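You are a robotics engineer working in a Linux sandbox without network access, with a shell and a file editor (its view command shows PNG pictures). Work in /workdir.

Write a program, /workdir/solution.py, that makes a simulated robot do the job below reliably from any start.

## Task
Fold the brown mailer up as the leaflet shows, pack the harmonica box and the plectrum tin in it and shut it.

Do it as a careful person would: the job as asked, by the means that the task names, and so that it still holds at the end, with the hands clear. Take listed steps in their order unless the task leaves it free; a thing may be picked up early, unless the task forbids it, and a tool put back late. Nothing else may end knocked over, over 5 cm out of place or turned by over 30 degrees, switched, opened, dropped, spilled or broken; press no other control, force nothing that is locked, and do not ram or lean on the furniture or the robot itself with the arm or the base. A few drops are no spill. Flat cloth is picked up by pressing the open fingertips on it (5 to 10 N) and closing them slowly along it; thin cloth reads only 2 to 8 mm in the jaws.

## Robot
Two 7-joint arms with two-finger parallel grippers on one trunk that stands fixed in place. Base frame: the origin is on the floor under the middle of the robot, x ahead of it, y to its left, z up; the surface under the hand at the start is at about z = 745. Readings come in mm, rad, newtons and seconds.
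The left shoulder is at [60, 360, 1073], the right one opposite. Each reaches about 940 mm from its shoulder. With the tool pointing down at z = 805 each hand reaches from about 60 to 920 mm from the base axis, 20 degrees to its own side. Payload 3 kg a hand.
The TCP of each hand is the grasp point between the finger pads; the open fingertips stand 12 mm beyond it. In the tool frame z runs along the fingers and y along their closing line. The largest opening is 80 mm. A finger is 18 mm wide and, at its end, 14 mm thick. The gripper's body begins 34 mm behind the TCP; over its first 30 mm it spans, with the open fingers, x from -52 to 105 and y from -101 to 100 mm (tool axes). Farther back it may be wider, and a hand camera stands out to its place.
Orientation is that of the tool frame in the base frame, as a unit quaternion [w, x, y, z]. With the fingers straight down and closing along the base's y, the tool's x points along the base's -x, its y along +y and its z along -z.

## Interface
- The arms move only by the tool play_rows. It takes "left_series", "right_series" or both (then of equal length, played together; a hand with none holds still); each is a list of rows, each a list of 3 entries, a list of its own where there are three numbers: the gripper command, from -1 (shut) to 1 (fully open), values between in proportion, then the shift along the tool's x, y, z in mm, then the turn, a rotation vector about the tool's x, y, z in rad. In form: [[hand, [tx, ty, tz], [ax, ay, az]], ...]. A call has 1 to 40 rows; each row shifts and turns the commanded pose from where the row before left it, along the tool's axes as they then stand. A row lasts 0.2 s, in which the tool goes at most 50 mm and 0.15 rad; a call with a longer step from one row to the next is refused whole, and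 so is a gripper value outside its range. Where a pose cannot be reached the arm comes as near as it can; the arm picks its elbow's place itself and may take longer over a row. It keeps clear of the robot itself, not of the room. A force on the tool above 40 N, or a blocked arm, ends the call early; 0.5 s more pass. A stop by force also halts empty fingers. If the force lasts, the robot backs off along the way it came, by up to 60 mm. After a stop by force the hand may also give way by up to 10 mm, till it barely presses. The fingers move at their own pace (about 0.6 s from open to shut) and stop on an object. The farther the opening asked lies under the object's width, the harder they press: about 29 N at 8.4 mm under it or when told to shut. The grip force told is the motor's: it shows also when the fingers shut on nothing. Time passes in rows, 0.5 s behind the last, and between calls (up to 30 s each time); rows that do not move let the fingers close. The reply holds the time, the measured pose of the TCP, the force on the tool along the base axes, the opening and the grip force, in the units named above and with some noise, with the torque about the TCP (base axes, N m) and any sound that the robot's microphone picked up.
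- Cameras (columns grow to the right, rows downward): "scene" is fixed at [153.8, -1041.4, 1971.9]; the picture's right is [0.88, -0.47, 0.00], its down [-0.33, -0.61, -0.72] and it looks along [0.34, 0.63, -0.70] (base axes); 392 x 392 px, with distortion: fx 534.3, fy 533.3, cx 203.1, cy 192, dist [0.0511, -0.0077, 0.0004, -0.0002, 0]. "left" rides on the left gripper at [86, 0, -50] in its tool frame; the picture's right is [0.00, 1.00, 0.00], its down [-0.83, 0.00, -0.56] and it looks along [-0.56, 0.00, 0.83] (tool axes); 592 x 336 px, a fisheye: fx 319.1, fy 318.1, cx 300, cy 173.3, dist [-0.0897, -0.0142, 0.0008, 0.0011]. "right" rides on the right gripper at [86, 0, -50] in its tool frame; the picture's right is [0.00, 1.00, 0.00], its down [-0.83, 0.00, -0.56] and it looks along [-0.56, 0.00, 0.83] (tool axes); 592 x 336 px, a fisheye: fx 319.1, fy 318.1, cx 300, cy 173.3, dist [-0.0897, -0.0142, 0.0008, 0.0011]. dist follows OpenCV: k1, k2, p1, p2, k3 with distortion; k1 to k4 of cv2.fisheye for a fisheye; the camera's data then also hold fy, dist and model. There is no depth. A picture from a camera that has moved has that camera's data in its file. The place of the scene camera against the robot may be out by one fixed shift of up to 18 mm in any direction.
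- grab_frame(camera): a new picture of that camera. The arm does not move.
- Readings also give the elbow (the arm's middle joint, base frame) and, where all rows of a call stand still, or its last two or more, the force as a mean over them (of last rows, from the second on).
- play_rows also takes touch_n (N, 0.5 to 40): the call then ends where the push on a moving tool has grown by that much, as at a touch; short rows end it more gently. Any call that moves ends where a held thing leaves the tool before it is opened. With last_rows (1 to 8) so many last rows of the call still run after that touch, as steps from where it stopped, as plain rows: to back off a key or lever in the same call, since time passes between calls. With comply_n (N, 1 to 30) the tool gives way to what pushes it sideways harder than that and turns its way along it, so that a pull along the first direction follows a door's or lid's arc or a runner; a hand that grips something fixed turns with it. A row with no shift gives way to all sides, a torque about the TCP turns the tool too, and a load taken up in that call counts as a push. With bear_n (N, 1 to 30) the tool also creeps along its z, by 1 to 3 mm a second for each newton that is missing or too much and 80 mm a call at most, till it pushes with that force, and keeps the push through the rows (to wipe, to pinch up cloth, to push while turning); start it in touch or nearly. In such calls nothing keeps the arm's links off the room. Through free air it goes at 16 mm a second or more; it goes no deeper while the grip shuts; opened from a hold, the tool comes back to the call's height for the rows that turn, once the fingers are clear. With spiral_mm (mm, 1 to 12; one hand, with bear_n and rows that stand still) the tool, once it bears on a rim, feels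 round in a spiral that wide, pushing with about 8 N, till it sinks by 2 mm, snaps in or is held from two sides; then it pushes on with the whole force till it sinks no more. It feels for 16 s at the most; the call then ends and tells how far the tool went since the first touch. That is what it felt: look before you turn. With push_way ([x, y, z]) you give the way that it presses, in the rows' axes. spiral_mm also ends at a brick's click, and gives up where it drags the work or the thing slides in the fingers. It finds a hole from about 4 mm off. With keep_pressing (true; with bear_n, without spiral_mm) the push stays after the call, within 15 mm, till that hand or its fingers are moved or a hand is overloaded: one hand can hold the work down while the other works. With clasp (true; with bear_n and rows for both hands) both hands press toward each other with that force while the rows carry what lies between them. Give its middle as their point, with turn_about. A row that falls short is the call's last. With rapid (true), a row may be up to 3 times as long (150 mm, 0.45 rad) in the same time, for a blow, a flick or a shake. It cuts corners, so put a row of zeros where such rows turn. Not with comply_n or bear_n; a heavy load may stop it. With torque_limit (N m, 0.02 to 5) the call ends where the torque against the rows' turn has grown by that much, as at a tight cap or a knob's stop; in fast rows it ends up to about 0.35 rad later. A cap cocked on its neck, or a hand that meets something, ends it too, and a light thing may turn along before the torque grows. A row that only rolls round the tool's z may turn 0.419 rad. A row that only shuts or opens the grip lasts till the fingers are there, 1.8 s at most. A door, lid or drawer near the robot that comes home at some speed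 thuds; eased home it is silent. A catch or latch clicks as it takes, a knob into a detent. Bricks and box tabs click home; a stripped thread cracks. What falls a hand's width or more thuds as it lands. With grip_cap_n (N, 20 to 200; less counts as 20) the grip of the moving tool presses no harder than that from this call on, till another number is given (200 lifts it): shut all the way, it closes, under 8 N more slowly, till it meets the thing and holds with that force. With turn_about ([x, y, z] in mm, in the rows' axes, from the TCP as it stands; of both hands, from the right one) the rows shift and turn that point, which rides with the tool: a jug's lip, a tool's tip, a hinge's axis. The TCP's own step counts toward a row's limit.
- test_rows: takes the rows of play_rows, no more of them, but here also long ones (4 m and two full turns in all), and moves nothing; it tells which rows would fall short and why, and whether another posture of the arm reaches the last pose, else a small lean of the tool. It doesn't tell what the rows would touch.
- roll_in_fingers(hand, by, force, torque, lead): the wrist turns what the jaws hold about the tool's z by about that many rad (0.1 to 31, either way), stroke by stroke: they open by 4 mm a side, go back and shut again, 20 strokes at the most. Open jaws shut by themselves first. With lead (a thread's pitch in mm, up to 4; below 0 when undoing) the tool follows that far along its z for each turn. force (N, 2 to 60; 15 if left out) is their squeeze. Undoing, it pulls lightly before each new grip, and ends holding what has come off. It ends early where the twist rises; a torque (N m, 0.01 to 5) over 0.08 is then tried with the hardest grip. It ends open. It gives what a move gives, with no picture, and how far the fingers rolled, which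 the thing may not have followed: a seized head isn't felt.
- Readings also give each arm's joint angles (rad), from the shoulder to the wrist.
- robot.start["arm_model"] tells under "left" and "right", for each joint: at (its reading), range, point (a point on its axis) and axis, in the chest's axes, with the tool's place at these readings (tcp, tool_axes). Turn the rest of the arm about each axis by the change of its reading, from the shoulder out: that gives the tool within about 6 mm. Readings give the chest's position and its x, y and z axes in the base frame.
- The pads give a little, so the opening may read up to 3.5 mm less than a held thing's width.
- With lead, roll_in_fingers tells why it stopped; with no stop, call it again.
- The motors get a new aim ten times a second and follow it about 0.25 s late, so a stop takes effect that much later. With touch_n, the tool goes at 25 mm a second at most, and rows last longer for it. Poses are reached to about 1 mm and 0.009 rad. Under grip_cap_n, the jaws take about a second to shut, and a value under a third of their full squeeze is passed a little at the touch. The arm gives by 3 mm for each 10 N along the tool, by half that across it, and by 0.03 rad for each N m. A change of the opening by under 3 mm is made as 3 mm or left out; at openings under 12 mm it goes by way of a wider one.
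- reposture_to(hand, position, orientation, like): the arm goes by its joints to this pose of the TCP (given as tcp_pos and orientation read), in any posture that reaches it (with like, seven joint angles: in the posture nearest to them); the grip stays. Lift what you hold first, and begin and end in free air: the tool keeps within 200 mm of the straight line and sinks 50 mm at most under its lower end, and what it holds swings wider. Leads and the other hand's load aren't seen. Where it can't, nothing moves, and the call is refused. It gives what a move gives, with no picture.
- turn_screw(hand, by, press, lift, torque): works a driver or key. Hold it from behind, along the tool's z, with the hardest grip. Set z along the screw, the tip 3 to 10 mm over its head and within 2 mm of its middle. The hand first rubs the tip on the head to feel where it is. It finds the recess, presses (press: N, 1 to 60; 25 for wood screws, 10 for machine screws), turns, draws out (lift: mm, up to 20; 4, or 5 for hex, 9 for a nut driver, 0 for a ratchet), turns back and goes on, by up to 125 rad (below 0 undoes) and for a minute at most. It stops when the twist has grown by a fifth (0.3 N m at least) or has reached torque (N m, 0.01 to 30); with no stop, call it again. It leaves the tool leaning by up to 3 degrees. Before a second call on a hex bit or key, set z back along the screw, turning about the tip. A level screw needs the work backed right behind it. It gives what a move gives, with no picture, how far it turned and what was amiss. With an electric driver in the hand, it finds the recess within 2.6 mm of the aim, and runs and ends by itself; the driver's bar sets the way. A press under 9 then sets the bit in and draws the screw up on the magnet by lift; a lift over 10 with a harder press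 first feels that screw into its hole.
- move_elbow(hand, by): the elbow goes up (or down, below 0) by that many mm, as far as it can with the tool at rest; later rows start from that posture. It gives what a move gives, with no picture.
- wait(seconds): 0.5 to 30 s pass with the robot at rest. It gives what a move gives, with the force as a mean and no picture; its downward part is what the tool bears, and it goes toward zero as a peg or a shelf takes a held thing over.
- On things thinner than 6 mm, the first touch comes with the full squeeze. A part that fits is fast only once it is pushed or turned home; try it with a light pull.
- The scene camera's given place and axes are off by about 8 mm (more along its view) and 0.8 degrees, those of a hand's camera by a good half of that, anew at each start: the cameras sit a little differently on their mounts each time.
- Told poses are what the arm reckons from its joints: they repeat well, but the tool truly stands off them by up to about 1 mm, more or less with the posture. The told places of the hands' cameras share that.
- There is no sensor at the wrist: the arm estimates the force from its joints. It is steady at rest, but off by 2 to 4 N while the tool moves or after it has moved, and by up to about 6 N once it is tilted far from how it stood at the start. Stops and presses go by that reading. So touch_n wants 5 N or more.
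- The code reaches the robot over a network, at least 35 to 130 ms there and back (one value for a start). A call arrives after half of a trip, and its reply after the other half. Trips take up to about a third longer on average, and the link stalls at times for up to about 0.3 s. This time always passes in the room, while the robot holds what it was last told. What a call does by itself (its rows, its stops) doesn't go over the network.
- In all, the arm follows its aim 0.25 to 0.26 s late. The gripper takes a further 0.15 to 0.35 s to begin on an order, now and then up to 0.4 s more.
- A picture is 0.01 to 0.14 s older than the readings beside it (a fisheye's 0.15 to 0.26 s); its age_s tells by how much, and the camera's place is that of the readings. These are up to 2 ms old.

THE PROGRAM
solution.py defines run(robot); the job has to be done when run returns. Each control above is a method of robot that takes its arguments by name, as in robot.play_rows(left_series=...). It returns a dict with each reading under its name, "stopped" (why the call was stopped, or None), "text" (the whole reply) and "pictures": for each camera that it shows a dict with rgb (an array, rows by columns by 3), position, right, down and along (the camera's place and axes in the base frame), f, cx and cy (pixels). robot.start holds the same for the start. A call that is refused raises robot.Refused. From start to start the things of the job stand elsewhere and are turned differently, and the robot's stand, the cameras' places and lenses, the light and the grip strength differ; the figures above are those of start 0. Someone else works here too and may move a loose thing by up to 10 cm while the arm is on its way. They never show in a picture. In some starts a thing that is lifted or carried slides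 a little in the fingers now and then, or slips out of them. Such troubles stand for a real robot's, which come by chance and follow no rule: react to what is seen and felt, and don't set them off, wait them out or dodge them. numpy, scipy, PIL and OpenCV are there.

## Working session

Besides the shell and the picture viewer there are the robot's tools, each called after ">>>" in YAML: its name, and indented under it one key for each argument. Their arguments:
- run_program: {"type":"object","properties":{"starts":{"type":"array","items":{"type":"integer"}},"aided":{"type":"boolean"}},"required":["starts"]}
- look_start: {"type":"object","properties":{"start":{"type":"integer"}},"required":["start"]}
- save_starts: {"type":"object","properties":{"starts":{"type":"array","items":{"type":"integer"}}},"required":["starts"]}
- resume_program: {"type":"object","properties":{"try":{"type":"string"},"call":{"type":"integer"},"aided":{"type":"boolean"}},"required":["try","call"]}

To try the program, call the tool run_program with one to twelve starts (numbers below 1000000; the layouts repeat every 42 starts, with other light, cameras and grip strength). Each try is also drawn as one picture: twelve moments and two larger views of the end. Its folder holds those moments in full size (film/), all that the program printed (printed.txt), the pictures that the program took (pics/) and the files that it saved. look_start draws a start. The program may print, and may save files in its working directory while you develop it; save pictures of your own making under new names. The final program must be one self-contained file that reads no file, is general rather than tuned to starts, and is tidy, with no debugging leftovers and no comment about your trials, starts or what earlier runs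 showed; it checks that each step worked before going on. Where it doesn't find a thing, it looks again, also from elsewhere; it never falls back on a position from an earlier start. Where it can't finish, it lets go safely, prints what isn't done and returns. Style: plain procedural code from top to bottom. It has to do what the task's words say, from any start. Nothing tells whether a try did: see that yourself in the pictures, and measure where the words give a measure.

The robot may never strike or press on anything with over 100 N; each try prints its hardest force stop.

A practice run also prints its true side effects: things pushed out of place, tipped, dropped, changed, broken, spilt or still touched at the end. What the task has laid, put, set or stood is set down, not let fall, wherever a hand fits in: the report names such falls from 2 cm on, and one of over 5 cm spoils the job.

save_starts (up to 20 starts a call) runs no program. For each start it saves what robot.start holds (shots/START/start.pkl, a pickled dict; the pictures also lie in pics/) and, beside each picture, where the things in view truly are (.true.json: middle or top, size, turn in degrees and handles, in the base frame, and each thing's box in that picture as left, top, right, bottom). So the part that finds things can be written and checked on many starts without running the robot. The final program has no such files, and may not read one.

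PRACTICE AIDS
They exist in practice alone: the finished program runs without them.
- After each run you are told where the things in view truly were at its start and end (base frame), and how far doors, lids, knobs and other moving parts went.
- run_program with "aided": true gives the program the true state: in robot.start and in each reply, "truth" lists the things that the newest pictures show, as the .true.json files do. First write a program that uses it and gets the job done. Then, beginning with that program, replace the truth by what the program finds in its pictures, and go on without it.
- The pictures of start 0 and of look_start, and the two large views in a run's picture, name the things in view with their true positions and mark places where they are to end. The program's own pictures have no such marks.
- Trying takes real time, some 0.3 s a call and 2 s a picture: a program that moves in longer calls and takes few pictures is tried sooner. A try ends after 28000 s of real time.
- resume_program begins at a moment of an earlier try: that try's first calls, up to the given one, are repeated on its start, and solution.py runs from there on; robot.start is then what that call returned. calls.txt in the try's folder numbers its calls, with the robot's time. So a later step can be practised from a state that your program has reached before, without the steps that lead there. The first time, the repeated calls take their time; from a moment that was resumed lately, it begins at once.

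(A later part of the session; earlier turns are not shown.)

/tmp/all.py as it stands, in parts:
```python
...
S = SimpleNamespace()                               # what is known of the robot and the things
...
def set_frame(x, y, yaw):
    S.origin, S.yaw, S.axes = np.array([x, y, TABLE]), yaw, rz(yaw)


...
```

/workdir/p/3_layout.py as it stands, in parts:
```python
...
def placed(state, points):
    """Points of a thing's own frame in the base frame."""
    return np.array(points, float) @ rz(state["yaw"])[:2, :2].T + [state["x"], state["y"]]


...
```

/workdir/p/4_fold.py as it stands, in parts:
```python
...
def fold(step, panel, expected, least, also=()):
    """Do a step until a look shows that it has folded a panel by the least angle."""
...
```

```bash
cd /workdir && cat p/5_pack.py; sed -n 225,361p p/3_layout.py
```

```text
# ---------------------------------------------------------------- packing and shutting

def look_inside(name):
    """Where an item lies in the box, as X, Y and its turn against the X axis, or None."""
    for place, axes in (((45, 0, 200), aim(0, -12)), ((-20, -30, 210), aim(-35, -15)), ((110, 10, 180), aim(10))):
        move(at(place, axes, jaw=80), rest=2)
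        state = find_item(name, [shoot(worker())], 3)
        if state:
            S.items[name] = state
            x, y = local(state["x"], state["y"])
            return (x, y, wrap((state["yaw"] - S.yaw) * S.side, 180)) if abs(x) < 80 and abs(y) < 55 else None
    return None


def put_in(name, grip_height, way_down):
    """Fetch an item and let it go low in the box, until a look shows it there."""
    for _ in range(4):
        hold_top(S.side if local(S.items[name]["x"], S.items[name]["y"])[0] > 0 else -S.side)
        spot = parking_spot(name, zones(S.mailer), S.side) if cramped(name) else None
        move(at((200, 60, 230), aim(-40)))
        if spot:
            park(name, spot)
        pick(name, grip_height)
        azimuth = wrap((S.items[name]["yaw"] - S.yaw) * S.side + 80, 180) - 80
        if carry([by(worker(), (0, 0, 40)), at((210, 20, 60), aim(azimuth / 2)), at((190, 0, 95), aim(0)),
                  at((0, 0, 95), aim(0))]) and carry(way_down(), 40):
            release(5)
            move([at((0, 0, 75), aim(0), speed=80), at((0, 0, 120), aim(0))])
        else:
            move(by(worker(), (0, 0, 60)))
        place = look_inside(name)
        if place:
            return place
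    raise RuntimeError("the %s does not get into the box" % name)


def pack_tin():
    """Set the tin in the middle, the only place where the hand fits, and push it to the back wall."""
    place = put_in(TIN, 8, lambda: [at((0, 1, 60), aim(0), speed=100), at((0, 1, 22), aim(0))])
    axes, finger = aim(0, 0, -7), (0, -40 - FINGER, 12)
    for _ in range(3):
        x, y, turn = place
        if y > 23 and abs(turn) < 12:
            return
        x = np.clip(x, -30, 30)
        move([at((x, -35, 75), axes, finger, 80), at((x, -35, 30), axes, finger, speed=100),
              at((x, -35, 17), axes, finger, speed=40)], rest=1)
        move(at((x, 3, 15), axes, finger), speed=40, rest=1)
        move([at((x, -8, 18), axes, finger, speed=60), at((x, -8, 100), axes, finger)])
        place = look_inside(TIN) or place
    raise RuntimeError("the tin leaves no room for the harmonica box")


def pack_harmonica():
    axes = aim(0, 0, -8)
    put_in(HARMONICA, 13, lambda: [at((0, -12, 60), axes, speed=100), at((0, -14, 42), axes),
                                   at((0, -16.5, 31.5), axes)])


# The lid's lean, the tuck flap's angle and the hand's lean.
LID_PATH = ((-55, 52, -5), (-40, 58, 3), (-25, 62, 10), (-10, 66, 15), (5, 70, 18), (18, 76, 15), (30, 84, 10),
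            (40, 95, 0), (48, 107, -8), (54, 115, -12), (60, 117, -15), (66, 114, -15))


def on_lid(lid, tuck, lean, gap=0, speed=None):
    """Waypoint with the front finger on the tuck flap and, once the lid tips forward, the other on the lid."""
    c, s = cos_sin(lid)
    crease, top = np.array([0, 56.5 - 109.5 * s, 65 + 109.5 * c]), np.array([0, c, s])
    c, s = cos_sin(lid + tuck)
    along, outward, axes = np.array([0, -s, c]), np.array([0, c, s]), aim(0, 0, -lean)
    tilt = abs(axes[:, 1] @ outward) * FINGER / 2
    place = crease + 42 * along - axes[:, 1] * FINGER / 2 + outward * (1.5 + gap + tilt)
    if lid < 25:
        jaw = np.interp(lid, [-25, 5], [20, 80])
    else:
        jaw = min(80, (2.5 - top @ (place - crease)) / cos_sin(lid + lean)[0])
    return at(place, axes, (0, jaw / 2, 12), jaw, speed)


def shut_lid():
    """Swing the lid over with the tuck flap bent in, so that it slips behind the front wall, and press it home."""
    S.mailer.update(front=90, back=89, tuck=53)
    hold_top(S.side)
    start = min(lid_angle(), 30) - 4
    stand_by(worker())
    behind = on_lid(start, 52, -5, 17)
    above = dict(behind, tcp=behind["tcp"] + [0, 0, 50])
    move([at((150, 80, 240), aim(-20), jaw=behind["jaw"]), above], rest=3)
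    move(behind, rest=1)
    free = load(worker())
    swung = move([on_lid(*entry) for entry in LID_PATH if entry[0] > start], speed=80, rest=1, may_stop=True)
    require(swung and load(worker()) - free < 11, "the tuck flap does not get behind the front wall")
    jaw = S.jaw[worker()]
    reach = (120.5 - jaw * cos_sin(15)[0]) / cos_sin(70)[1]

    def pressing(lid, further=0, speed=25):
        c, s = cos_sin(lid)
        place = (0, 56.5 - (reach + further) * s + 1.5 * c, 65 + (reach + further) * c + 1.5 * s)
        return at(place, aim(0, 0, 15), (0, -jaw / 2, 12), speed=speed)

    move([pressing(68, 3, 30), pressing(75, speed=40), pressing(83), pressing(90), pressing(92)], rest=2)
    move([pressing(88, speed=10), pressing(80, speed=20), by(worker(), (0, -5, 70)), at((200, -10, 200), aim(-30))])
    let_go_of_top()
    S.mailer["tuck"] = 88


# ---------------------------------------------------------------- the job

def fold_end_walls():
    lay_out()
    fold(start_back_wall, "back", 22, 10, {"tip": (0, 30)})
    finish_shove()
    S.mailer["tip"] = 0
    fold(fold_front_wall, "front", 61, 45, {"tip": (0, 30)})
    if not S.holding:
        hold_flap()
    S.mailer["tip"] = 0
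    fold(fold_back_wall, "back", 72, 55)


def fold_ears():
    for side in (1, -1):
        if side != S.side:
            S.side = side
            hold_flap()
            lift_off_flap()
        fold(fold_back_ear, near("back ear"), 85, 35, {"back": (45, 90)})
        fold(fold_front_ear, near("front ear"), 85, 30, {"front": (35, 80)})


def fold_side_walls():
    S.side = 1
    hold_leaning_front()
    lift_off_flap()
    straighten_walls()
    S.mailer.update(front=91, back=84)
    look({"back": (55, 95)})
    fold_side_wall()
    let_go_of_front()
    hold_upright_front(-63.5, 12)
    fold_side_wall()


def fold_lid_flaps():
    fold_near_wing()
    hold_upright_front(-25, 0)                      # near the middle, the hand keeps clear of the folded wing
    fold_near_wing()
    fold(fold_tuck, "lid", -54, 35)


def shut():
    fold(shut_lid, "lid", 90, 80, {"lid": (-75, 95), "tuck": (50, 90)})


def let_go():
    """Set down what is carried and take both hands up and clear."""
    S.holding = False
    for step in (put_down, back_off):
        try:
            step()
        except (RuntimeError, S.robot.Refused) as trouble:
            print("Trouble while letting go: %s" % trouble)


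STEPS = ((survey, "finding the things"), (fold_end_walls, "folding the front and back walls up"),
         (fold_ears, "folding the ears in"), (fold_side_walls, "folding the side walls"),
         (fold_lid_flaps, "folding the lid's flaps"), (pack_tin, "packing the plectrum tin"),
         (pack_harmonica, "packing the harmonica box"), (shut, "shutting the mailer"))


def run(robot):
    begin(robot)
    for done, (step, _) in enumerate(STEPS):
        try:
            step()
        except (RuntimeError, robot.Refused) as trouble:
            print("Stopped: %s. Not done: %s." % (trouble, "; ".join(what for _, what in STEPS[done:])))
            let_go()
            return
    print("The mailer is folded, packed and shut.")


# ---------------------------------------------------------------- laying the blank straight

def between(start, end, part):
    return dict(x=start["x"] + part * (end["x"] - start["x"]), y=start["y"] + part * (end["y"] - start["y"]),
                yaw=start["yaw"] + part * wrap(end["yaw"] - start["yaw"]))


def swept(start, end):
    """The cells that the blank and the pushing fingers pass over."""
    states = [between(start, end, part) for part in np.linspace(0, 1, 9)]
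    fingers = rectangle(-175, 175, -85, 85)
    return cover([*(placed(state, fingers) for state in states),
                  *(polygon for state in states for polygon in faces_of("mailer", state)[::2])])


def stroke_toward(start, goal):
    """As much of the way to the goal as two fingers in corners of the blank can push it at once.

    Returns the end state and, for the right and the left wall, whether the finger stands behind it
    (+1) or before it (-1).
    """
    turn = np.clip(wrap(goal["yaw"] - start["yaw"]), -50, 50)
    in_line = (24 - np.sign(turn) * start["yaw"]) % 180     # after this turn the arms would cross
    if in_line > 10:
        turn = np.clip(turn, -in_line - 6, in_line + 6)
    axes = rz(start["yaw"] + turn / 2)[:2, :2]
    shift = axes.T @ [goal["x"] - start["x"], goal["y"] - start["y"]]
    swing = 150 * np.radians(abs(turn))
    if abs(turn) > 15 or abs(shift[1]) < swing and abs(shift[0]) < 1.3 * abs(turn):
        shift *= min(1, 1.3 * abs(turn) / (np.linalg.norm(shift) + 1e-9))
        corners = (-1, 1) if turn > 0 else (1, -1)
    elif shift[1] > abs(shift[0]):
        shift, corners = np.array([np.clip(shift[0], -shift[1] / 2, shift[1] / 2), max(shift[1], swing)]), (-1, -1)
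    else:
        shift, corners = np.array([shift[0], min(shift[1], -swing)]), (1, 1)
    x, y = axes @ shift
    return dict(x=start["x"] + x, y=start["y"] + y, yaw=start["yaw"] + turn), corners


def plan_strokes(state):
    """The strokes that take the blank to the table's edge, with its front wall toward the robot."""
    goal = dict(S.place, x=S.edge + OVERHANG)
    turning = dict(S.place, x=S.edge + 165, y=np.clip(S.place["y"], -60, 60))
    strokes = []
    while len(strokes) < 8:
        turn = abs(wrap(goal["yaw"] - state["yaw"]))
        if turn < 2.5 and abs(state["x"] - goal["x"]) < 4 and abs(state["y"] - goal["y"]) < 15:
            break
        end, corners = stroke_toward(state, turning if turn > 15 else goal)
        far = np.hypot(state["x"] - turning["x"], state["y"] - turning["y"]) > 25
        if turn > 15 and far and (grow(swept(state, end), 2) & S.clutter).any():
            end, corners = stroke_toward(state, dict(turning, yaw=state["yaw"]))
        strokes.append((state, end, corners))
        state = end
    return strokes


def push_blank(start, end, corners):
    """Set a shut hand on the table in each of two corners of the blank and push it along."""
    middle = between(start, end, 0.5)
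    walls = sorted((1, -1), key=lambda wall: placed(middle, (wall * 150, corners[wall < 0] * 67))[1])
    axes = aim(180 - 90 * round(middle["yaw"] / 90))
    aside, along = CORNER + abs(axes @ (8.8, FINGER, 0))[:2]

    def fingers(state, gap, heights, speed=None):
        set_frame(state["x"], state["y"], state["yaw"])
        return [at((wall * (aside + max(gap - 1, 0)), corners[wall < 0] * (along + gap), height),
                   axes, jaw=0, speed=speed) for wall, height in zip(walls, heights)]

    def apart(state):
        """Raised hands, on their own sides of the table and not too near the shoulders."""
        right, left = fingers(state, 8, (70, 70))
        spread = np.array([0, max(0, 300 - left["tcp"][1] + right["tcp"][1]) / 2, 0])
        return [dict(point, tcp=np.maximum(point["tcp"] + shift, [390, -np.inf, 0]))
                for point, shift in ((right, -spread), (left, spread))]

    def go(*pairs, **options):
        move([pair[0] for pair in pairs], [pair[1] for pair in pairs], **options)

    go(apart(start), fingers(start, 8, (35, 35)), fingers(start, 8, (7, 7), 80), rest=1)
    go(fingers(start, 8, (-1.5, -1.5), 6), rest=1, may_stop=True)
    felt = [measured(hand)["tcp"][2] - FINGERTIPS[2] - TABLE for hand in (worker(), holder())]
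    heights = [height + 1.3 if height > -0.8 else 1.7 for height in felt]     # beyond the table's edge, nothing is felt
    if max(felt) < 1.8:
        parts = np.linspace(0, 1, 2 + int(abs(end["yaw"] - start["yaw"]) / 6))
        go(fingers(start, 8, heights, 20), fingers(start, 1, heights, 30),
           *[fingers(between(start, end, part), 0, heights, 50) for part in parts],
           fingers(end, 0.1, heights, 0.5), fingers(end, 7, (3, 3), 40))
        start = end
    go(fingers(start, 8, (40, 40)), apart(start))


def clear_the_way(strokes):
    """Set an item aside that lies where the work needs room. Returns whether there was one."""
    needed = zones(S.place if strokes else dict(S.place, y=S.mailer["y"]))
    passed = [swept(start, end) for start, end, _ in strokes]
    ever, next_up = np.any([needed, *passed], 0), [*passed, needed][0]
    for name in SIZES:
        own = side_of(S.items[name])
        sides = (own, -own) if in_reach(S.items[name], -own) else (own,)
        for avoid, side in ((avoid, side) for avoid in (ever, next_up) for side in sides):
            in_the_way = (footprint(name) & avoid).any() or avoid is ever and cramped(name)
            spot = parking_spot(name, avoid, side) if in_the_way else None
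            if spot:
                S.side = side
                move(hold=at((-430, -60, 300), aim(-150)))
                park(name, spot)
                stand_by(worker())
                return True
    return False


def lay_out():
    """Clear the items out of the way and push the blank to the table's edge."""
    for attempt in range(16):
        strokes = plan_strokes(S.mailer)
        try:
            if attempt < 10 and clear_the_way(strokes):
                S.side = 1
            elif strokes:
                push_blank(*strokes[0])
            else:
                set_frame(S.mailer["x"], S.mailer["y"], S.mailer["yaw"])
                return
        except RuntimeError as trouble:
            print("Trouble while laying out: %s" % trouble)
            put_down()
            S.side = 1
            for hand in HANDS:
                move_hand(hand, by(hand, (0, 0, max(0, TABLE + 120 - S.aimed[hand]["tcp"][2]))),
                          speed=80, may_stop=True)
        look_at_blank()
    raise RuntimeError("the blank cannot be laid straight")
```

```bash
cd /workdir && cat > x/e.py <<'EOF'
_shove, _onf, _ffw = shove_back, on_front, fold_front_wall
N = dict(shove=0, front=0)
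def shove_back(approach):
    N['shove'] += 1
    if N['shove'] > 1 or MODE not in 'sb': return _shove(approach)
    S.place['x'] -= 55
    _shove(approach)
    S.place['x'] += 55
    x, y = placed(S.mailer, (0, 55)); S.mailer.update(x=x, y=y); set_frame(x, y, S.yaw)
def on_front(angle, *a, **k):
    if N['front'] == 1 and MODE in 'fb': angle = min(angle, 92)
    return _onf(angle, *a, **k)
def fold_front_wall():
    N['front'] += 1
    return _ffw()
MODE = 'b'
EOF
./mk last=2 extra=x/e.py && awk 'length>120' p/*.py
```

```text
    """Set the holder's fingers in the back wall's crease and shove the blank from the table's edge to the work place."""
```

>>> run_program:
  starts: [41,21,26,3]
  aided: true

```text
start 41: the program ran to its end; ended at 161 s after 75 calls; force stops 0; side effects: band mailer left inner is still touched; picture: runs/073_start41/film.png
truly, at the start (base frame, mm): brown mailer middle [454.0, -133.0, 746.0], turned -98.0 degrees; harmonica box middle [606.0, 133.0, 756.0], turned 47.0 degrees; brown mailer inside top [458.0, -134.0, 748.0], turned -98.0 degrees; plectrum tin middle [629.0, -355.0, 754.0], turned 94.0 degrees; brown mailer right inner wall middle [428.0, -321.0, 746.0], turned to 0.0 degrees (shut 90.0, open 0.0); brown mailer right wall top middle [433.0, -287.0, 746.0], turned to 0.0 degrees (shut 90.0, open 0.0); brown mailer right outer wall middle [438.0, -252.0, 746.0], turned to -0.0 degrees (shut 90.0, open 0.0); brown mailer right back ear middle [525.0, -254.0, 746.0], turned to 0.0 degrees (shut 90.0, open 0.0); reel table middle [465.0, -520.0, 752.0], turned -90.0 degrees; reel nut middle [390.0, -505.0, 752.0], turned -90.0 degrees; brown mailer left inner wall middle [481.0, 54.0, 746.0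], turned to 0.0 degrees (shut 90.0, open 0.0); brown mailer right lid wing middle [613.0, -257.0, 746.0], turned to 0.0 degrees (shut 90.0, open 0.0); brown mailer left wall top middle [476.0, 20.0, 746.0], turned to 0.0 degrees (shut 90.0, open 0.0); brown mailer right front ear middle [353.0, -230.0, 746.0], turned to -0.0 degrees (shut 90.0, open 0.0); brown mailer left outer wall middle [471.0, -15.0, 746.0], turned to -0.0 degrees (shut 90.0, open 0.0); brown mailer left back ear middle [555.0, -37.0, 746.0], turned to 0.0 degrees (shut 90.0, open 0.0)
truly, at the end (base frame, mm): brown mailer middle [462.0, -30.0, 747.0], turned -89.0 degrees; harmonica box middle [624.0, 189.0, 756.0], turned -90.0 degrees; brown mailer inside top [466.0, -30.0, 748.0], turned -89.0 degrees; plectrum tin middle [629.0, -355.0, 754.0], turned 94.0 degrees; brown mailer left inner wall middle [457.0, 159.0, 746.0], turned to 0.1 degrees (shut 90.0, open 0.0); brown mailer left wall top middle [458.0, 125.0, 746.0], turned to -0.1 degrees (shut 90.0, open 0.0); brown mailer left outer wall middle [459.0, 90.0, 747.0], turned to 0.0 degrees (shut 90.0, open 0.0); brown mailer left back ear middle [529.0, 82.0, 773.0], turned to -0.7 degrees (shut 90.0, open 0.0); brown mailer left front ear middle [382.0, 78.0, 768.0], turned to 0.0 degrees (shut 90.0, open 0.0); brown mailer left lid wing middle [567.0, 73.0, 853.0], turned to 0.0 degrees (shut 90.0, open 0.0); brown mailer back wall middle [532.0, -28.0, 775.0], turned to 63.9 degrees (shut 90.0, open 0.0); brown mailer front wall middle [384.0, -32.0, 769.0], turned to 46.3 degrees (shut 90.0, open 0.0); brown mailer right lid wing middle [572.0, -127.0, 853.0], turned to 0.0 degrees (shut 90.0, open 0.0); brown mailer lid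 middle [569.0, -27.0, 853.0], turned to 1.1 degrees (shut 90.0, open 0.0); brown mailer right front ear middle [387.0, -142.0, 768.0], turned to 0.0 degrees (shut 90.0, open 0.0); brown mailer right inner wall middle [467.0, -219.0, 747.0], turned to 0.0 degrees (shut 90.0, open 0.0)
truly, parts that move: brown mailer right inner wall turns from 90 (shut) to 0 (open) degrees: 0 at the start, 0 to 0.1 on the way, 0 at the end; brown mailer right wall top turns from 90 (shut) to 0 (open) degrees: 0 at the start, 0 to 0.1 on the way, 0.1 at the end; brown mailer right outer wall turns from 90 (shut) to 0 (open) degrees: -0 at the start, -0.1 to 0.3 on the way, 0 at the end; brown mailer right back ear turns from 90 (shut) to 0 (open) degrees: 0 at the start, -0.7 to 0 on the way, -0.7 at the end; brown mailer left inner wall turns from 90 (shut) to 0 (open) degrees: 0 at the start, 0 to 1.4 on the way, 0.1 at the end; brown mailer right lid wing turns from 90 (shut) to 0 (open) degrees: 0 at the start, 0 to 0 on the way, 0 at the end; brown mailer left wall top turns from 90 (shut) to 0 (open) degrees: 0 at the start, -0.1 to 0.8 on the way, -0.1 at the end; brown mailer right front ear turns from 90 (shut) to 0 (open) degrees: -0 at the start, -0 to -0 on the way, 0 at the end

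start 21: the program ran to its end; ended at 185 s after 92 calls; force stops 0; side effects: band mailer left inner is still touched; picture: runs/073_start21/film.png
truly, at the start (base frame, mm): brown mailer middle [416.0, -54.0, 746.0], turned -99.0 degrees; harmonica box middle [602.0, 163.0, 756.0], turned -46.0 degrees; brown mailer inside top [420.0, -55.0, 748.0], turned -99.0 degrees; plectrum tin middle [521.0, -366.0, 754.0], turned -107.0 degrees; brown mailer left lid wing middle [605.0, 17.0, 746.0], turned to 0.0 degrees (shut 90.0, open 0.0); brown mailer right lid wing middle [573.0, -181.0, 746.0], turned to 0.0 degrees (shut 90.0, open 0.0); brown mailer left back ear middle [519.0, 41.0, 746.0], turned to 0.0 degrees (shut 90.0, open 0.0); brown mailer left inner wall middle [446.0, 133.0, 746.0], turned to 0.0 degrees (shut 90.0, open 0.0); brown mailer left wall top middle [441.0, 99.0, 746.0], turned to 0.0 degrees (shut 90.0, open 0.0); brown mailer right back ear middle [484.0, -176.0, 746.0], turned to 0.0 degrees (shut 90.0, open 0.0); empty reel middle [590.0, -552.0, 750.0], turned -90.0 degrees; brown mailer left outer wall middle [435.0, 64.0, 746.0], turned to -0.0 degrees (shut 90.0, open 0.0); leaflet middle [853.0, -42.0, 878.0], turned -89.0 degrees; reel table middle [465.0, -520.0, 752.0], turned -90.0 degrees; brown mailer right inner wall middle [386.0, -241.0, 746.0], turned to 0.0 degrees (shut 90.0, open 0.0); brown mailer right wall top middle [391.0, -207.0, 746.0], turned to 0.0 degrees (shut 90.0, open 0.0)
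truly, at the end (base frame, mm): brown mailer middle [461.0, -99.0, 747.0], turned -89.0 degrees; harmonica box middle [624.0, 164.0, 756.0], turned -90.0 degrees; brown mailer inside top [465.0, -99.0, 748.0], turned -89.0 degrees; plectrum tin middle [632.0, -389.0, 754.0], turned -90.0 degrees; brown mailer left inner wall middle [459.0, 90.0, 746.0], turned to 0.1 degrees (shut 90.0, open 0.0); brown mailer left wall top middle [459.0, 56.0, 746.0], turned to -0.1 degrees (shut 90.0, open 0.0); brown mailer left outer wall middle [460.0, 21.0, 747.0], turned to 0.0 degrees (shut 90.0, open 0.0); brown mailer left back ear middle [530.0, 11.0, 774.0], turned to -0.7 degrees (shut 90.0, open 0.0); brown mailer left front ear middle [382.0, 10.0, 768.0], turned to 0.1 degrees (shut 90.0, open 0.0); brown mailer left lid wing middle [567.0, 2.0, 853.0], turned to 0.0 degrees (shut 90.0, open 0.0); brown mailer back wall middle [531.0, -98.0, 775.0], turned to 64.1 degrees (shut 90.0, open 0.0); brown mailer front wall middle [383.0, -100.0, 769.0], turned to 46.3 degrees (shut 90.0, open 0.0); brown mailer right lid wing middle [569.0, -198.0, 853.0], turned to 0.0 degrees (shut 90.0, open 0.0); brown mailer lid middle [568.0, -98.0, 853.0], turned to 1.1 degrees (shut 90.0, open 0.0); brown mailer right front ear middle [384.0, -210.0, 768.0], turned to 0.0 degrees (shut 90.0, open 0.0); brown mailer right inner wall middle [462.0, -288.0, 747.0], turned to 0.0 degrees (shut 90.0, open 0.0)
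truly, parts that move: brown mailer left lid wing turns from 90 (shut) to 0 (open) degrees: 0 at the start, 0 to 0 on the way, 0 at the end; brown mailer right lid wing turns from 90 (shut) to 0 (open) degrees: 0 at the start, 0 to 0 on the way, 0 at the end; brown mailer left back ear turns from 90 (shut) to 0 (open) degrees: 0 at the start, -0.7 to 0.8 on the way, -0.7 at the end; brown mailer left inner wall turns from 90 (shut) to 0 (open) degrees: 0 at the start, 0 to 0.8 on the way, 0.1 at the end; brown mailer left wall top turns from 90 (shut) to 0 (open) degrees: 0 at the start, -0.1 to 0.4 on the way, -0.1 at the end; brown mailer right back ear turns from 90 (shut) to 0 (open) degrees: 0 at the start, -0.7 to 0.5 on the way, -0.7 at the end; brown mailer left outer wall turns from 90 (shut) to 0 (open) degrees: -0 at the start, -1.1 to 0.1 on the way, 0 at the end; brown mailer right inner wall turns from 90 (shut) to 0 (open) degrees: 0 at the start, 0 to 0 on the way, 0 at the end

start 26: the program ran to its end; ended at 194 s after 93 calls; force stops 1, the hardest at 40 N; side effects: band mailer left inner is still touched; picture: runs/073_start26/film.png
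truly, at the start (base frame, mm): brown mailer middle [427.0, 162.0, 746.0], turned -104.0 degrees; harmonica box middle [588.0, 331.0, 756.0], turned 180.0 degrees; brown mailer inside top [431.0, 161.0, 748.0], turned -104.0 degrees; plectrum tin middle [655.0, -123.0, 754.0], turned -106.0 degrees; brown mailer right back ear middle [485.0, 35.0, 746.0], turned to 0.0 degrees (shut 90.0, open 0.0); brown mailer right inner wall middle [383.0, -22.0, 746.0], turned to 0.0 degrees (shut 90.0, open 0.0); brown mailer right wall top middle [391.0, 11.0, 746.0], turned to 0.0 degrees (shut 90.0, open 0.0); brown mailer right lid wing middle [573.0, 24.0, 746.0], turned to 0.0 degrees (shut 90.0, open 0.0); brown mailer right outer wall middle [399.0, 45.0, 746.0], turned to -0.0 degrees (shut 90.0, open 0.0); brown mailer left inner wall middle [471.0, 346.0, 746.0], turned to 0.0 degrees (shut 90.0, open 0.0); brown mailer left wall top middle [463.0, 313.0, 746.0], turned to 0.0 degrees (shut 90.0, open 0.0); brown mailer back wall middle [512.0, 141.0, 746.0], turned to -0.0 degrees (shut 90.0, open 0.0); brown mailer left outer wall middle [455.0, 279.0, 746.0], turned to -0.0 degrees (shut 90.0, open 0.0); brown mailer lid middle [596.0, 121.0, 746.0], turned to -0.0 degrees (shut 90.0, open 0.0); brown mailer right front ear middle [317.0, 75.0, 746.0], turned to -0.0 degrees (shut 90.0, open 0.0); brown mailer left back ear middle [537.0, 249.0, 746.0], turned to 0.0 degrees (shut 90.0, open 0.0)
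truly, at the end (base frame, mm): brown mailer middle [462.0, 41.0, 747.0], turned -92.0 degrees; harmonica box middle [624.0, 330.0, 756.0], turned 90.0 degrees; brown mailer inside top [466.0, 41.0, 748.0], turned -92.0 degrees; plectrum tin middle [633.0, -247.0, 754.0], turned -90.0 degrees; brown mailer left inner wall middle [468.0, 230.0, 746.0], turned to 0.1 degrees (shut 90.0, open 0.0); brown mailer left wall top middle [467.0, 196.0, 746.0], turned to -0.1 degrees (shut 90.0, open 0.0); brown mailer left outer wall middle [466.0, 161.0, 747.0], turned to 0.0 degrees (shut 90.0, open 0.0); brown mailer left back ear middle [535.0, 149.0, 774.0], turned to -0.9 degrees (shut 90.0, open 0.0); brown mailer left front ear middle [388.0, 153.0, 768.0], turned to 0.1 degrees (shut 90.0, open 0.0); brown mailer left lid wing middle [572.0, 138.0, 854.0], turned to 0.0 degrees (shut 90.0, open 0.0); brown mailer back wall middle [532.0, 39.0, 775.0], turned to 64.5 degrees (shut 90.0, open 0.0); brown mailer front wall middle [384.0, 44.0, 769.0], turned to 46.1 degrees (shut 90.0, open 0.0); brown mailer right lid wing middle [565.0, -63.0, 854.0], turned to 0.0 degrees (shut 90.0, open 0.0); brown mailer lid middle [568.0, 37.0, 853.0], turned to 1.1 degrees (shut 90.0, open 0.0); brown mailer right front ear middle [381.0, -66.0, 768.0], turned to 0.0 degrees (shut 90.0, open 0.0); brown mailer right inner wall middle [455.0, -148.0, 747.0], turned to 0.0 degrees (shut 90.0, open 0.0)
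truly, parts that move: brown mailer right back ear turns from 90 (shut) to 0 (open) degrees: 0 at the start, -1 to 0.5 on the way, -1 at the end; brown mailer right inner wall turns from 90 (shut) to 0 (open) degrees: 0 at the start, 0 to 0 on the way, 0 at the end; brown mailer right wall top turns from 90 (shut) to 0 (open) degrees: 0 at the start, 0 to 0 on the way, 0 at the end; brown mailer right lid wing turns from 90 (shut) to 0 (open) degrees: 0 at the start, 0 to 0 on the way, 0 at the end; brown mailer right outer wall turns from 90 (shut) to 0 (open) degrees: -0 at the start, -0 to 0.3 on the way, 0.1 at the end; brown mailer left inner wall turns from 90 (shut) to 0 (open) degrees: 0 at the start, 0 to 1.1 on the way, 0.1 at the end; brown mailer left wall top turns from 90 (shut) to 0 (open) degrees: 0 at the start, -0.1 to 0.6 on the way, -0.1 at the end; brown mailer back wall turns from 90 (shut) to 0 (open) degrees: -0 at the start, -3 to 135.1 on the way, 64.5 at the end

start 3: the program ran to its end; ended at 204 s after 102 calls; force stops 1, the hardest at 40 N; side effects: band mailer left inner is still touched; picture: runs/073_start3/film.png
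truly, at the start (base frame, mm): brown mailer middle [449.0, 72.0, 746.0], turned -65.0 degrees; harmonica box middle [575.0, 368.0, 756.0], turned -69.0 degrees; brown mailer inside top [453.0, 74.0, 748.0], turned -65.0 degrees; plectrum tin middle [693.0, -99.0, 754.0], turned -31.0 degrees; brown mailer left lid wing middle [564.0, 237.0, 746.0], turned to 0.0 degrees (shut 90.0, open 0.0); brown mailer left back ear middle [481.0, 209.0, 746.0], turned to 0.0 degrees (shut 90.0, open 0.0); brown mailer lid middle [607.0, 147.0, 746.0], turned to -0.0 degrees (shut 90.0, open 0.0); brown mailer tuck flap middle [682.0, 182.0, 746.0], turned to -0.0 degrees (shut 90.0, open 0.0); brown mailer left wall top middle [383.0, 212.0, 746.0], turned to 0.0 degrees (shut 90.0, open 0.0); brown mailer left inner wall middle [368.0, 243.0, 746.0], turned to 0.0 degrees (shut 90.0, open 0.0); brown mailer back wall middle [529.0, 110.0, 746.0], turned to -0.0 degrees (shut 90.0, open 0.0); brown mailer left outer wall middle [398.0, 181.0, 746.0], turned to -0.0 degrees (shut 90.0, open 0.0); brown mailer right inner wall middle [530.0, -99.0, 746.0], turned to 0.0 degrees (shut 90.0, open 0.0); brown mailer right wall top middle [515.0, -68.0, 746.0], turned to 0.0 degrees (shut 90.0, open 0.0); brown mailer right lid wing middle [650.0, 56.0, 746.0], turned to 0.0 degrees (shut 90.0, open 0.0); brown mailer left front ear middle [324.0, 135.0, 746.0], turned to -0.0 degrees (shut 90.0, open 0.0)
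truly, at the end (base frame, mm): brown mailer middle [462.0, 104.0, 747.0], turned -90.0 degrees; harmonica box middle [624.0, 368.0, 756.0], turned -90.0 degrees; brown mailer inside top [466.0, 104.0, 748.0], turned -90.0 degrees; plectrum tin middle [633.0, -187.0, 754.0], turned 89.0 degrees; brown mailer left inner wall middle [463.0, 293.0, 746.0], turned to 0.1 degrees (shut 90.0, open 0.0); brown mailer left wall top middle [463.0, 259.0, 746.0], turned to -0.1 degrees (shut 90.0, open 0.0); brown mailer left outer wall middle [462.0, 224.0, 747.0], turned to 0.0 degrees (shut 90.0, open 0.0); brown mailer left back ear middle [532.0, 214.0, 773.0], turned to -0.9 degrees (shut 90.0, open 0.0); brown mailer left front ear middle [385.0, 214.0, 768.0], turned to 0.1 degrees (shut 90.0, open 0.0); brown mailer left lid wing middle [569.0, 204.0, 854.0], turned to 0.0 degrees (shut 90.0, open 0.0); brown mailer back wall middle [532.0, 104.0, 775.0], turned to 64.3 degrees (shut 90.0, open 0.0); brown mailer front wall middle [384.0, 104.0, 769.0], turned to 45.5 degrees (shut 90.0, open 0.0); brown mailer right lid wing middle [568.0, 3.0, 854.0], turned to 0.0 degrees (shut 90.0, open 0.0); brown mailer lid middle [569.0, 104.0, 853.0], turned to 1.1 degrees (shut 90.0, open 0.0); brown mailer right front ear middle [384.0, -6.0, 768.0], turned to 0.0 degrees (shut 90.0, open 0.0); brown mailer right inner wall middle [461.0, -85.0, 747.0], turned to -0.1 degrees (shut 90.0, open 0.0)
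truly, parts that move: brown mailer left lid wing turns from 90 (shut) to 0 (open) degrees: 0 at the start, 0 to 0 on the way, 0 at the end; brown mailer left back ear turns from 90 (shut) to 0 (open) degrees: 0 at the start, -0.9 to 0 on the way, -0.9 at the end; brown mailer lid turns from 90 (shut) to 0 (open) degrees: -0 at the start, -2.9 to 9.8 on the way, 1.1 at the end; brown mailer tuck flap turns from 90 (shut) to 0 (open) degrees: -0 at the start, -0.2 to 1.3 on the way, 1.3 at the end; brown mailer left wall top turns from 90 (shut) to 0 (open) degrees: 0 at the start, -0.1 to 0.8 on the way, -0.1 at the end; brown mailer left inner wall turns from 90 (shut) to 0 (open) degrees: 0 at the start, 0 to 1.4 on the way, 0.1 at the end; brown mailer back wall turns from 90 (shut) to 0 (open) degrees: -0 at the start, -4.1 to 135 on the way, 64.3 at the end; brown mailer left outer wall turns from 90 (shut) to 0 (open) degrees: -0 at the start, -2.2 to 0.1 on the way, 0 at the end
```

```bash
cd /workdir && for d in runs/073_*; do echo "== $d"; sed -n '/start_back_wall/,$p' $d/log.txt | cut -c1-210; grep -n "!!" $d/log.txt | cut -c1-220; done
```

```text
== runs/073_start21
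57 107s start_back_wall > B=23 M0,-53,1 y0 t0
      seen ok 0.01 0.0,-0.1,0.2 tip -1/0
      seen ok 0.01 -0.2,-0.2,0.3 tip -2/0
80 157s   hold_flap |l F-1,-7,18 e1,0,6 |r w2.9 > F=64
83 163s   leave_card |l F-1,-6,18 e1,0,6 > F=46
84 165s fold_front_wall |l F-1,-6,17 e1,0,6
      seen ok 0.02 0.6,0.1,-0.4 F 48/46; tip -1/0
90 182s fold_back_wall |l F-2,-6,18 e1,0,6 > B=64
      seen ok 0.01 1.2,-0.6,-0.6 B 63/64
== runs/073_start26
58 114s start_back_wall > B=23 M-2,-53,1 y0 t0
      seen ok 0.07 -1.0,-0.5,-0.8 tip 0/0
      seen ok 0.05 -0.2,-0.7,-0.2 tip -1/0
81 165s   hold_flap |l F0,-3,17 e0,0,6 |r w2.9 > F=64
84 171s   leave_card |l F0,-3,17 e0,0,6 > F=46
85 174s fold_front_wall |l F0,-3,17 e0,0,6
      seen ok 0.03 2.6,-2.5,-0.1 F 45/46; tip 0/0
91 191s fold_back_wall |l F-1,-3,17 e0,0,6 > B=64 M-3,3,1 y0 t0
      seen ok 0.01 2.0,-2.6,0.2 B 61/64
18:   !! call 56 ['stopped in row 6 (left hand): the force on the tool passed its limit at 40 N ']
== runs/073_start3
66 128s start_back_wall > B=24 M-3,-52,0 y1 t0
      seen ok 0.02 0.2,0.1,-0.4 tip -0/0
      seen ok 0.01 0.2,-0.1,0.0 tip -1/0
90 177s   hold_flap |l F1,-3,16 e0,0,5 |r w2.7 > F=64 M1,-1,3 y0 t0
93 182s   leave_card |l F1,-3,16 e0,0,5 > F=46 B=22
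94 184s fold_front_wall |l F1,-3,15 e0,0,5
      seen ok 0.01 0.7,-0.8,-0.1 F 46/46; tip 0/0
100 201s fold_back_wall |l F2,-3,16 e0,0,5 > B=64
      seen ok 0.01 1.0,-1.0,0.0 B 63/64
9:   !! call 14 ['stopped in row 4 (right hand): the force on the tool changed by as much as was asked; the commanded pose now l']
15:   !! call 30 ['stopped in row 4 (left hand): the force on the tool changed by as much as was asked; the commanded pose now li']
18:   !! call 40 ['stopped in row 9 (left hand): the force on the tool passed its limit at 40 N ']
== runs/073_start41
40 82s start_back_wall > B=23 M-1,-54,1 y0 t0
      seen ok 0.01 0.7,0.8,-0.0 tip -0/0
      seen ok 0.02 0.1,0.6,0.5 tip -1/0
63 133s   hold_flap |l F-1,-3,16 e0,0,5 |r w2.8 > F=64 M-1,-1,3 y0 t0
66 138s   leave_card |l F-1,-3,15 e0,0,5 > F=46
67 141s fold_front_wall |l F-1,-3,15 e0,0,5
      seen ok 0.02 1.2,-0.2,-0.2 F 47/46; tip -1/0
73 158s fold_back_wall |l F-2,-3,16 e0,0,5 |r F1,6,2 > B=64
      seen ok 0.01 1.0,-0.8,0.8 B 62/64
```

```bash
cd /workdir && grep -h "seen ok.*F [0-9]*/[0-9]*; tip" runs/06*/log.txt runs/07[01]*/log.txt | sed 's/.*F \([0-9-]*\)\/\([0-9-]*\);.*/\1 \2/' | sort -n | uniq -c; grep -n "lines\|shove the blank" p/4_fold.py
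```

```text
      1 50 60
      1 54 61
      1 55 58
      1 56 62
      1 57 56
      2 57 62
      2 58 61
      1 59 60
      1 59 62
      3 60 62
      2 61 61
      6 61 62
      2 62 61
     15 62 62
      1 63 61
     13 63 62
      1 63 63
      3 64 62
      1 64 64
      1 66 64
117:    """Set the holder's fingers in the back wall's crease and shove the blank from the table's edge to the work place."""
```

```bash
cd /workdir && python3 - <<'EOF'
s=open('p/4_fold.py').read()
s=s.replace('''"""Set the holder's fingers in the back wall's crease and shove the blank from the table's edge to the work place."""''','''"""Set the holder's fingers in the back wall's crease and shove the blank on to the work place."""''')
open('p/4_fold.py','w').write(s)
s=open('p/5_pack.py').read()
s=s.replace('fold(fold_front_wall, "front", 61, 45,','fold(fold_front_wall, "front", 61, 52,')
open('p/5_pack.py','w').write(s)
EOF
cat > x/e.py <<'EOF'
_onf, _ffw = on_front, fold_front_wall
N = dict(front=0)
def on_front(angle, *a, **k):
    if N['front'] == 1: angle = min(angle, 92 if S.place['y'] > 0 else 80)
    return _onf(angle, *a, **k)
def fold_front_wall():
    N['front'] += 1
    return _ffw()
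EOF
./mk last=2 extra=x/e.py verbose=fold_front_wall && awk 'length>120' p/*.py
```

```text
(no output)
```

>>> run_program:
  starts: [41,21,26]
  aided: true

```text
start 41: the program ran to its end; ended at 196 s after 90 calls; force stops 0; side effects: band mailer left inner is still touched; picture: runs/074_start41/film.png
truly, at the start (base frame, mm): brown mailer middle [454.0, -133.0, 746.0], turned -98.0 degrees; harmonica box middle [606.0, 133.0, 756.0], turned 47.0 degrees; brown mailer inside top [458.0, -134.0, 748.0], turned -98.0 degrees; plectrum tin middle [629.0, -355.0, 754.0], turned 94.0 degrees; brown mailer right inner wall middle [428.0, -321.0, 746.0], turned to 0.0 degrees (shut 90.0, open 0.0); brown mailer right wall top middle [433.0, -287.0, 746.0], turned to 0.0 degrees (shut 90.0, open 0.0); brown mailer right outer wall middle [438.0, -252.0, 746.0], turned to -0.0 degrees (shut 90.0, open 0.0); brown mailer right back ear middle [525.0, -254.0, 746.0], turned to 0.0 degrees (shut 90.0, open 0.0); reel table middle [465.0, -520.0, 752.0], turned -90.0 degrees; reel nut middle [390.0, -505.0, 752.0], turned -90.0 degrees; brown mailer left inner wall middle [481.0, 54.0, 746.0], turned to 0.0 degrees (shut 90.0, open 0.0); brown mailer right lid wing middle [613.0, -257.0, 746.0], turned to 0.0 degrees (shut 90.0, open 0.0); brown mailer left wall top middle [476.0, 20.0, 746.0], turned to 0.0 degrees (shut 90.0, open 0.0); brown mailer right front ear middle [353.0, -230.0, 746.0], turned to -0.0 degrees (shut 90.0, open 0.0); brown mailer left outer wall middle [471.0, -15.0, 746.0], turned to -0.0 degrees (shut 90.0, open 0.0); brown mailer left back ear middle [555.0, -37.0, 746.0], turned to 0.0 degrees (shut 90.0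, open 0.0)
truly, at the end (base frame, mm): brown mailer middle [456.0, -28.0, 747.0], turned -89.0 degrees; harmonica box middle [624.0, 189.0, 756.0], turned -90.0 degrees; brown mailer inside top [460.0, -28.0, 748.0], turned -89.0 degrees; plectrum tin middle [629.0, -355.0, 754.0], turned 94.0 degrees; brown mailer left inner wall middle [453.0, 161.0, 746.0], turned to 0.1 degrees (shut 90.0, open 0.0); brown mailer left wall top middle [453.0, 127.0, 746.0], turned to -0.1 degrees (shut 90.0, open 0.0); brown mailer left outer wall middle [454.0, 92.0, 747.0], turned to 0.0 degrees (shut 90.0, open 0.0); brown mailer left back ear middle [524.0, 84.0, 773.0], turned to -0.7 degrees (shut 90.0, open 0.0); brown mailer left front ear middle [383.0, 81.0, 773.0], turned to 0.0 degrees (shut 90.0, open 0.0); brown mailer left lid wing middle [562.0, 75.0, 853.0], turned to 0.0 degrees (shut 90.0, open 0.0); brown mailer back wall middle [527.0, -26.0, 775.0], turned to 64.0 degrees (shut 90.0, open 0.0); brown mailer front wall middle [385.0, -29.0, 774.0], turned to 61.5 degrees (shut 90.0, open 0.0); brown mailer right lid wing middle [566.0, -126.0, 853.0], turned to -0.0 degrees (shut 90.0, open 0.0); brown mailer lid middle [563.0, -26.0, 853.0], turned to 1.1 degrees (shut 90.0, open 0.0); brown mailer right front ear middle [387.0, -139.0, 773.0], turned to -0.0 degrees (shut 90.0, open 0.0); brown mailer right inner wall middle [460.0, -217.0, 747.0], turned to 0.1 degrees (shut 90.0, open 0.0)
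truly, parts that move: brown mailer right inner wall turns from 90 (shut) to 0 (open) degrees: 0 at the start, 0 to 0.1 on the way, 0.1 at the end; brown mailer right wall top turns from 90 (shut) to 0 (open) degrees: 0 at the start, 0 to 0.1 on the way, 0.1 at the end; brown mailer right outer wall turns from 90 (shut) to 0 (open) degrees: -0 at the start, -0.1 to 0.5 on the way, 0.3 at the end; brown mailer right back ear turns from 90 (shut) to 0 (open) degrees: 0 at the start, -0.7 to 0 on the way, -0.7 at the end; brown mailer left inner wall turns from 90 (shut) to 0 (open) degrees: 0 at the start, 0 to 1.6 on the way, 0.1 at the end; brown mailer right lid wing turns from 90 (shut) to 0 (open) degrees: 0 at the start, 0 to 0 on the way, -0 at the end; brown mailer left wall top turns from 90 (shut) to 0 (open) degrees: 0 at the start, -0.1 to 1 on the way, -0.1 at the end; brown mailer right front ear turns from 90 (shut) to 0 (open) degrees: -0 at the start, -0 to -0 on the way, -0 at the end

start 21: the program ran to its end; ended at 218 s after 105 calls; force stops 0; side effects: band mailer left inner is still touched; picture: runs/074_start21/film.png
truly, at the start (base frame, mm): brown mailer middle [416.0, -54.0, 746.0], turned -99.0 degrees; harmonica box middle [602.0, 163.0, 756.0], turned -46.0 degrees; brown mailer inside top [420.0, -55.0, 748.0], turned -99.0 degrees; plectrum tin middle [521.0, -366.0, 754.0], turned -107.0 degrees; brown mailer left lid wing middle [605.0, 17.0, 746.0], turned to 0.0 degrees (shut 90.0, open 0.0); brown mailer right lid wing middle [573.0, -181.0, 746.0], turned to 0.0 degrees (shut 90.0, open 0.0); brown mailer left back ear middle [519.0, 41.0, 746.0], turned to 0.0 degrees (shut 90.0, open 0.0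); brown mailer left inner wall middle [446.0, 133.0, 746.0], turned to 0.0 degrees (shut 90.0, open 0.0); brown mailer left wall top middle [441.0, 99.0, 746.0], turned to 0.0 degrees (shut 90.0, open 0.0); brown mailer right back ear middle [484.0, -176.0, 746.0], turned to 0.0 degrees (shut 90.0, open 0.0); empty reel middle [590.0, -552.0, 750.0], turned -90.0 degrees; brown mailer left outer wall middle [435.0, 64.0, 746.0], turned to -0.0 degrees (shut 90.0, open 0.0); leaflet middle [853.0, -42.0, 878.0], turned -89.0 degrees; reel table middle [465.0, -520.0, 752.0], turned -90.0 degrees; brown mailer right inner wall middle [386.0, -241.0, 746.0], turned to 0.0 degrees (shut 90.0, open 0.0); brown mailer right wall top middle [391.0, -207.0, 746.0], turned to 0.0 degrees (shut 90.0, open 0.0)
truly, at the end (base frame, mm): brown mailer middle [459.0, -97.0, 747.0], turned -90.0 degrees; harmonica box middle [624.0, 164.0, 756.0], turned -90.0 degrees; brown mailer inside top [463.0, -97.0, 748.0], turned -90.0 degrees; plectrum tin middle [632.0, -390.0, 754.0], turned -90.0 degrees; brown mailer left inner wall middle [459.0, 92.0, 746.0], turned to 0.1 degrees (shut 90.0, open 0.0); brown mailer left wall top middle [459.0, 57.0, 746.0], turned to -0.1 degrees (shut 90.0, open 0.0); brown mailer left outer wall middle [459.0, 23.0, 747.0], turned to 0.0 degrees (shut 90.0, open 0.0); brown mailer left back ear middle [529.0, 13.0, 773.0], turned to -0.7 degrees (shut 90.0, open 0.0); brown mailer left front ear middle [388.0, 12.0, 773.0], turned to 0.0 degrees (shut 90.0, open 0.0); brown mailer left lid wing middle [567.0, 3.0, 853.0], turned to 0.0 degrees (shut 90.0, open 0.0); brown mailer back wall middle [530.0, -97.0, 775.0], turned to 64.1 degrees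 (shut 90.0, open 0.0); brown mailer front wall middle [388.0, -98.0, 774.0], turned to 61.3 degrees (shut 90.0, open 0.0); brown mailer right lid wing middle [567.0, -198.0, 853.0], turned to -0.0 degrees (shut 90.0, open 0.0); brown mailer lid middle [566.0, -97.0, 853.0], turned to 1.1 degrees (shut 90.0, open 0.0); brown mailer right front ear middle [388.0, -207.0, 773.0], turned to -0.0 degrees (shut 90.0, open 0.0); brown mailer right inner wall middle [460.0, -287.0, 747.0], turned to -0.0 degrees (shut 90.0, open 0.0)
truly, parts that move: brown mailer left lid wing turns from 90 (shut) to 0 (open) degrees: 0 at the start, 0 to 0 on the way, 0 at the end; brown mailer right lid wing turns from 90 (shut) to 0 (open) degrees: 0 at the start, 0 to 0 on the way, -0 at the end; brown mailer left back ear turns from 90 (shut) to 0 (open) degrees: 0 at the start, -0.7 to 0.7 on the way, -0.7 at the end; brown mailer left inner wall turns from 90 (shut) to 0 (open) degrees: 0 at the start, 0 to 1.4 on the way, 0.1 at the end; brown mailer left wall top turns from 90 (shut) to 0 (open) degrees: 0 at the start, -0.1 to 0.8 on the way, -0.1 at the end; brown mailer right back ear turns from 90 (shut) to 0 (open) degrees: 0 at the start, -0.7 to 0.5 on the way, -0.7 at the end; brown mailer left outer wall turns from 90 (shut) to 0 (open) degrees: -0 at the start, -2.1 to 0.3 on the way, 0 at the end; brown mailer right inner wall turns from 90 (shut) to 0 (open) degrees: 0 at the start, -0.2 to 0 on the way, -0 at the end

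start 26: the program ran to its end; ended at 260 s after 124 calls; force stops 0; side effects: band mailer left inner is still touched; picture: runs/074_start26/film.png
truly, at the start (base frame, mm): brown mailer middle [427.0, 162.0, 746.0], turned -104.0 degrees; harmonica box middle [588.0, 331.0, 756.0], turned 180.0 degrees; brown mailer inside top [431.0, 161.0, 748.0], turned -104.0 degrees; plectrum tin middle [655.0, -123.0, 754.0], turned -106.0 degrees; brown mailer right back ear middle [485.0, 35.0, 746.0], turned to 0.0 degrees (shut 90.0, open 0.0); brown mailer right inner wall middle [383.0, -22.0, 746.0], turned to 0.0 degrees (shut 90.0, open 0.0); brown mailer right wall top middle [391.0, 11.0, 746.0], turned to 0.0 degrees (shut 90.0, open 0.0); brown mailer right lid wing middle [573.0, 24.0, 746.0], turned to 0.0 degrees (shut 90.0, open 0.0); brown mailer right outer wall middle [399.0, 45.0, 746.0], turned to -0.0 degrees (shut 90.0, open 0.0); brown mailer left inner wall middle [471.0, 346.0, 746.0], turned to 0.0 degrees (shut 90.0, open 0.0); brown mailer left wall top middle [463.0, 313.0, 746.0], turned to 0.0 degrees (shut 90.0, open 0.0); brown mailer back wall middle [512.0, 141.0, 746.0], turned to -0.0 degrees (shut 90.0, open 0.0); brown mailer left outer wall middle [455.0, 279.0, 746.0], turned to -0.0 degrees (shut 90.0, open 0.0); brown mailer lid middle [596.0, 121.0, 746.0], turned to -0.0 degrees (shut 90.0, open 0.0); brown mailer right front ear middle [317.0, 75.0, 746.0], turned to -0.0 degrees (shut 90.0, open 0.0); brown mailer left back ear middle [537.0, 249.0, 746.0], turned to 0.0 degrees (shut 90.0, open 0.0)
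truly, at the end (base frame, mm): brown mailer middle [518.0, 39.0, 747.0], turned -90.0 degrees; harmonica box middle [624.0, 329.0, 756.0], turned 90.0 degrees; brown mailer inside top [522.0, 39.0, 748.0], turned -90.0 degrees; plectrum tin middle [632.0, -247.0, 754.0], turned -90.0 degrees; brown mailer left inner wall middle [518.0, 228.0, 746.0], turned to 0.1 degrees (shut 90.0, open 0.0); brown mailer left wall top middle [518.0, 194.0, 746.0], turned to -0.0 degrees (shut 90.0, open 0.0); brown mailer left front ear middle [437.0, 149.0, 764.0], turned to 0.0 degrees (shut 90.0, open 0.0); brown mailer left outer wall middle [518.0, 159.0, 747.0], turned to -0.0 degrees (shut 90.0, open 0.0); brown mailer left back ear middle [603.0, 149.0, 757.0], turned to -0.0 degrees (shut 90.0, open 0.0); brown mailer front wall middle [436.0, 39.0, 765.0], turned to 35.9 degrees (shut 90.0, open 0.0); brown mailer back wall middle [604.0, 39.0, 758.0], turned to 20.4 degrees (shut 90.0, open 0.0); brown mailer left lid wing middle [685.0, 139.0, 787.0], turned to 0.0 degrees (shut 90.0, open 0.0); brown mailer right front ear middle [437.0, -71.0, 764.0], turned to 0.0 degrees (shut 90.0, open 0.0); brown mailer right inner wall middle [518.0, -150.0, 747.0], turned to -0.0 degrees (shut 90.0, open 0.0); brown mailer right wall top middle [518.0, -116.0, 747.0], turned to -0.0 degrees (shut 90.0, open 0.0); brown mailer right outer wall middle [518.0, -81.0, 747.0], turned to 0.0 degrees (shut 90.0, open 0.0)
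truly, parts that move: brown mailer right back ear turns from 90 (shut) to 0 (open) degrees: 0 at the start, 0 to 0.1 on the way, 0.1 at the end; brown mailer right inner wall turns from 90 (shut) to 0 (open) degrees: 0 at the start, -0.1 to 0 on the way, -0 at the end; brown mailer right wall top turns from 90 (shut) to 0 (open) degrees: 0 at the start, -0.1 to 0 on the way, -0 at the end; brown mailer right lid wing turns from 90 (shut) to 0 (open) degrees: 0 at the start, 0 to 0 on the way, 0 at the end; brown mailer right outer wall turns from 90 (shut) to 0 (open) degrees: -0 at the start, -0 to 0.6 on the way, 0 at the end; brown mailer left inner wall turns from 90 (shut) to 0 (open) degrees: 0 at the start, 0 to 1.5 on the way, 0.1 at the end; brown mailer left wall top turns from 90 (shut) to 0 (open) degrees: 0 at the start, -0.1 to 0.9 on the way, -0 at the end; brown mailer back wall turns from 90 (shut) to 0 (open) degrees: -0 at the start, -2.1 to 24.3 on the way, 20.4 at the end
```

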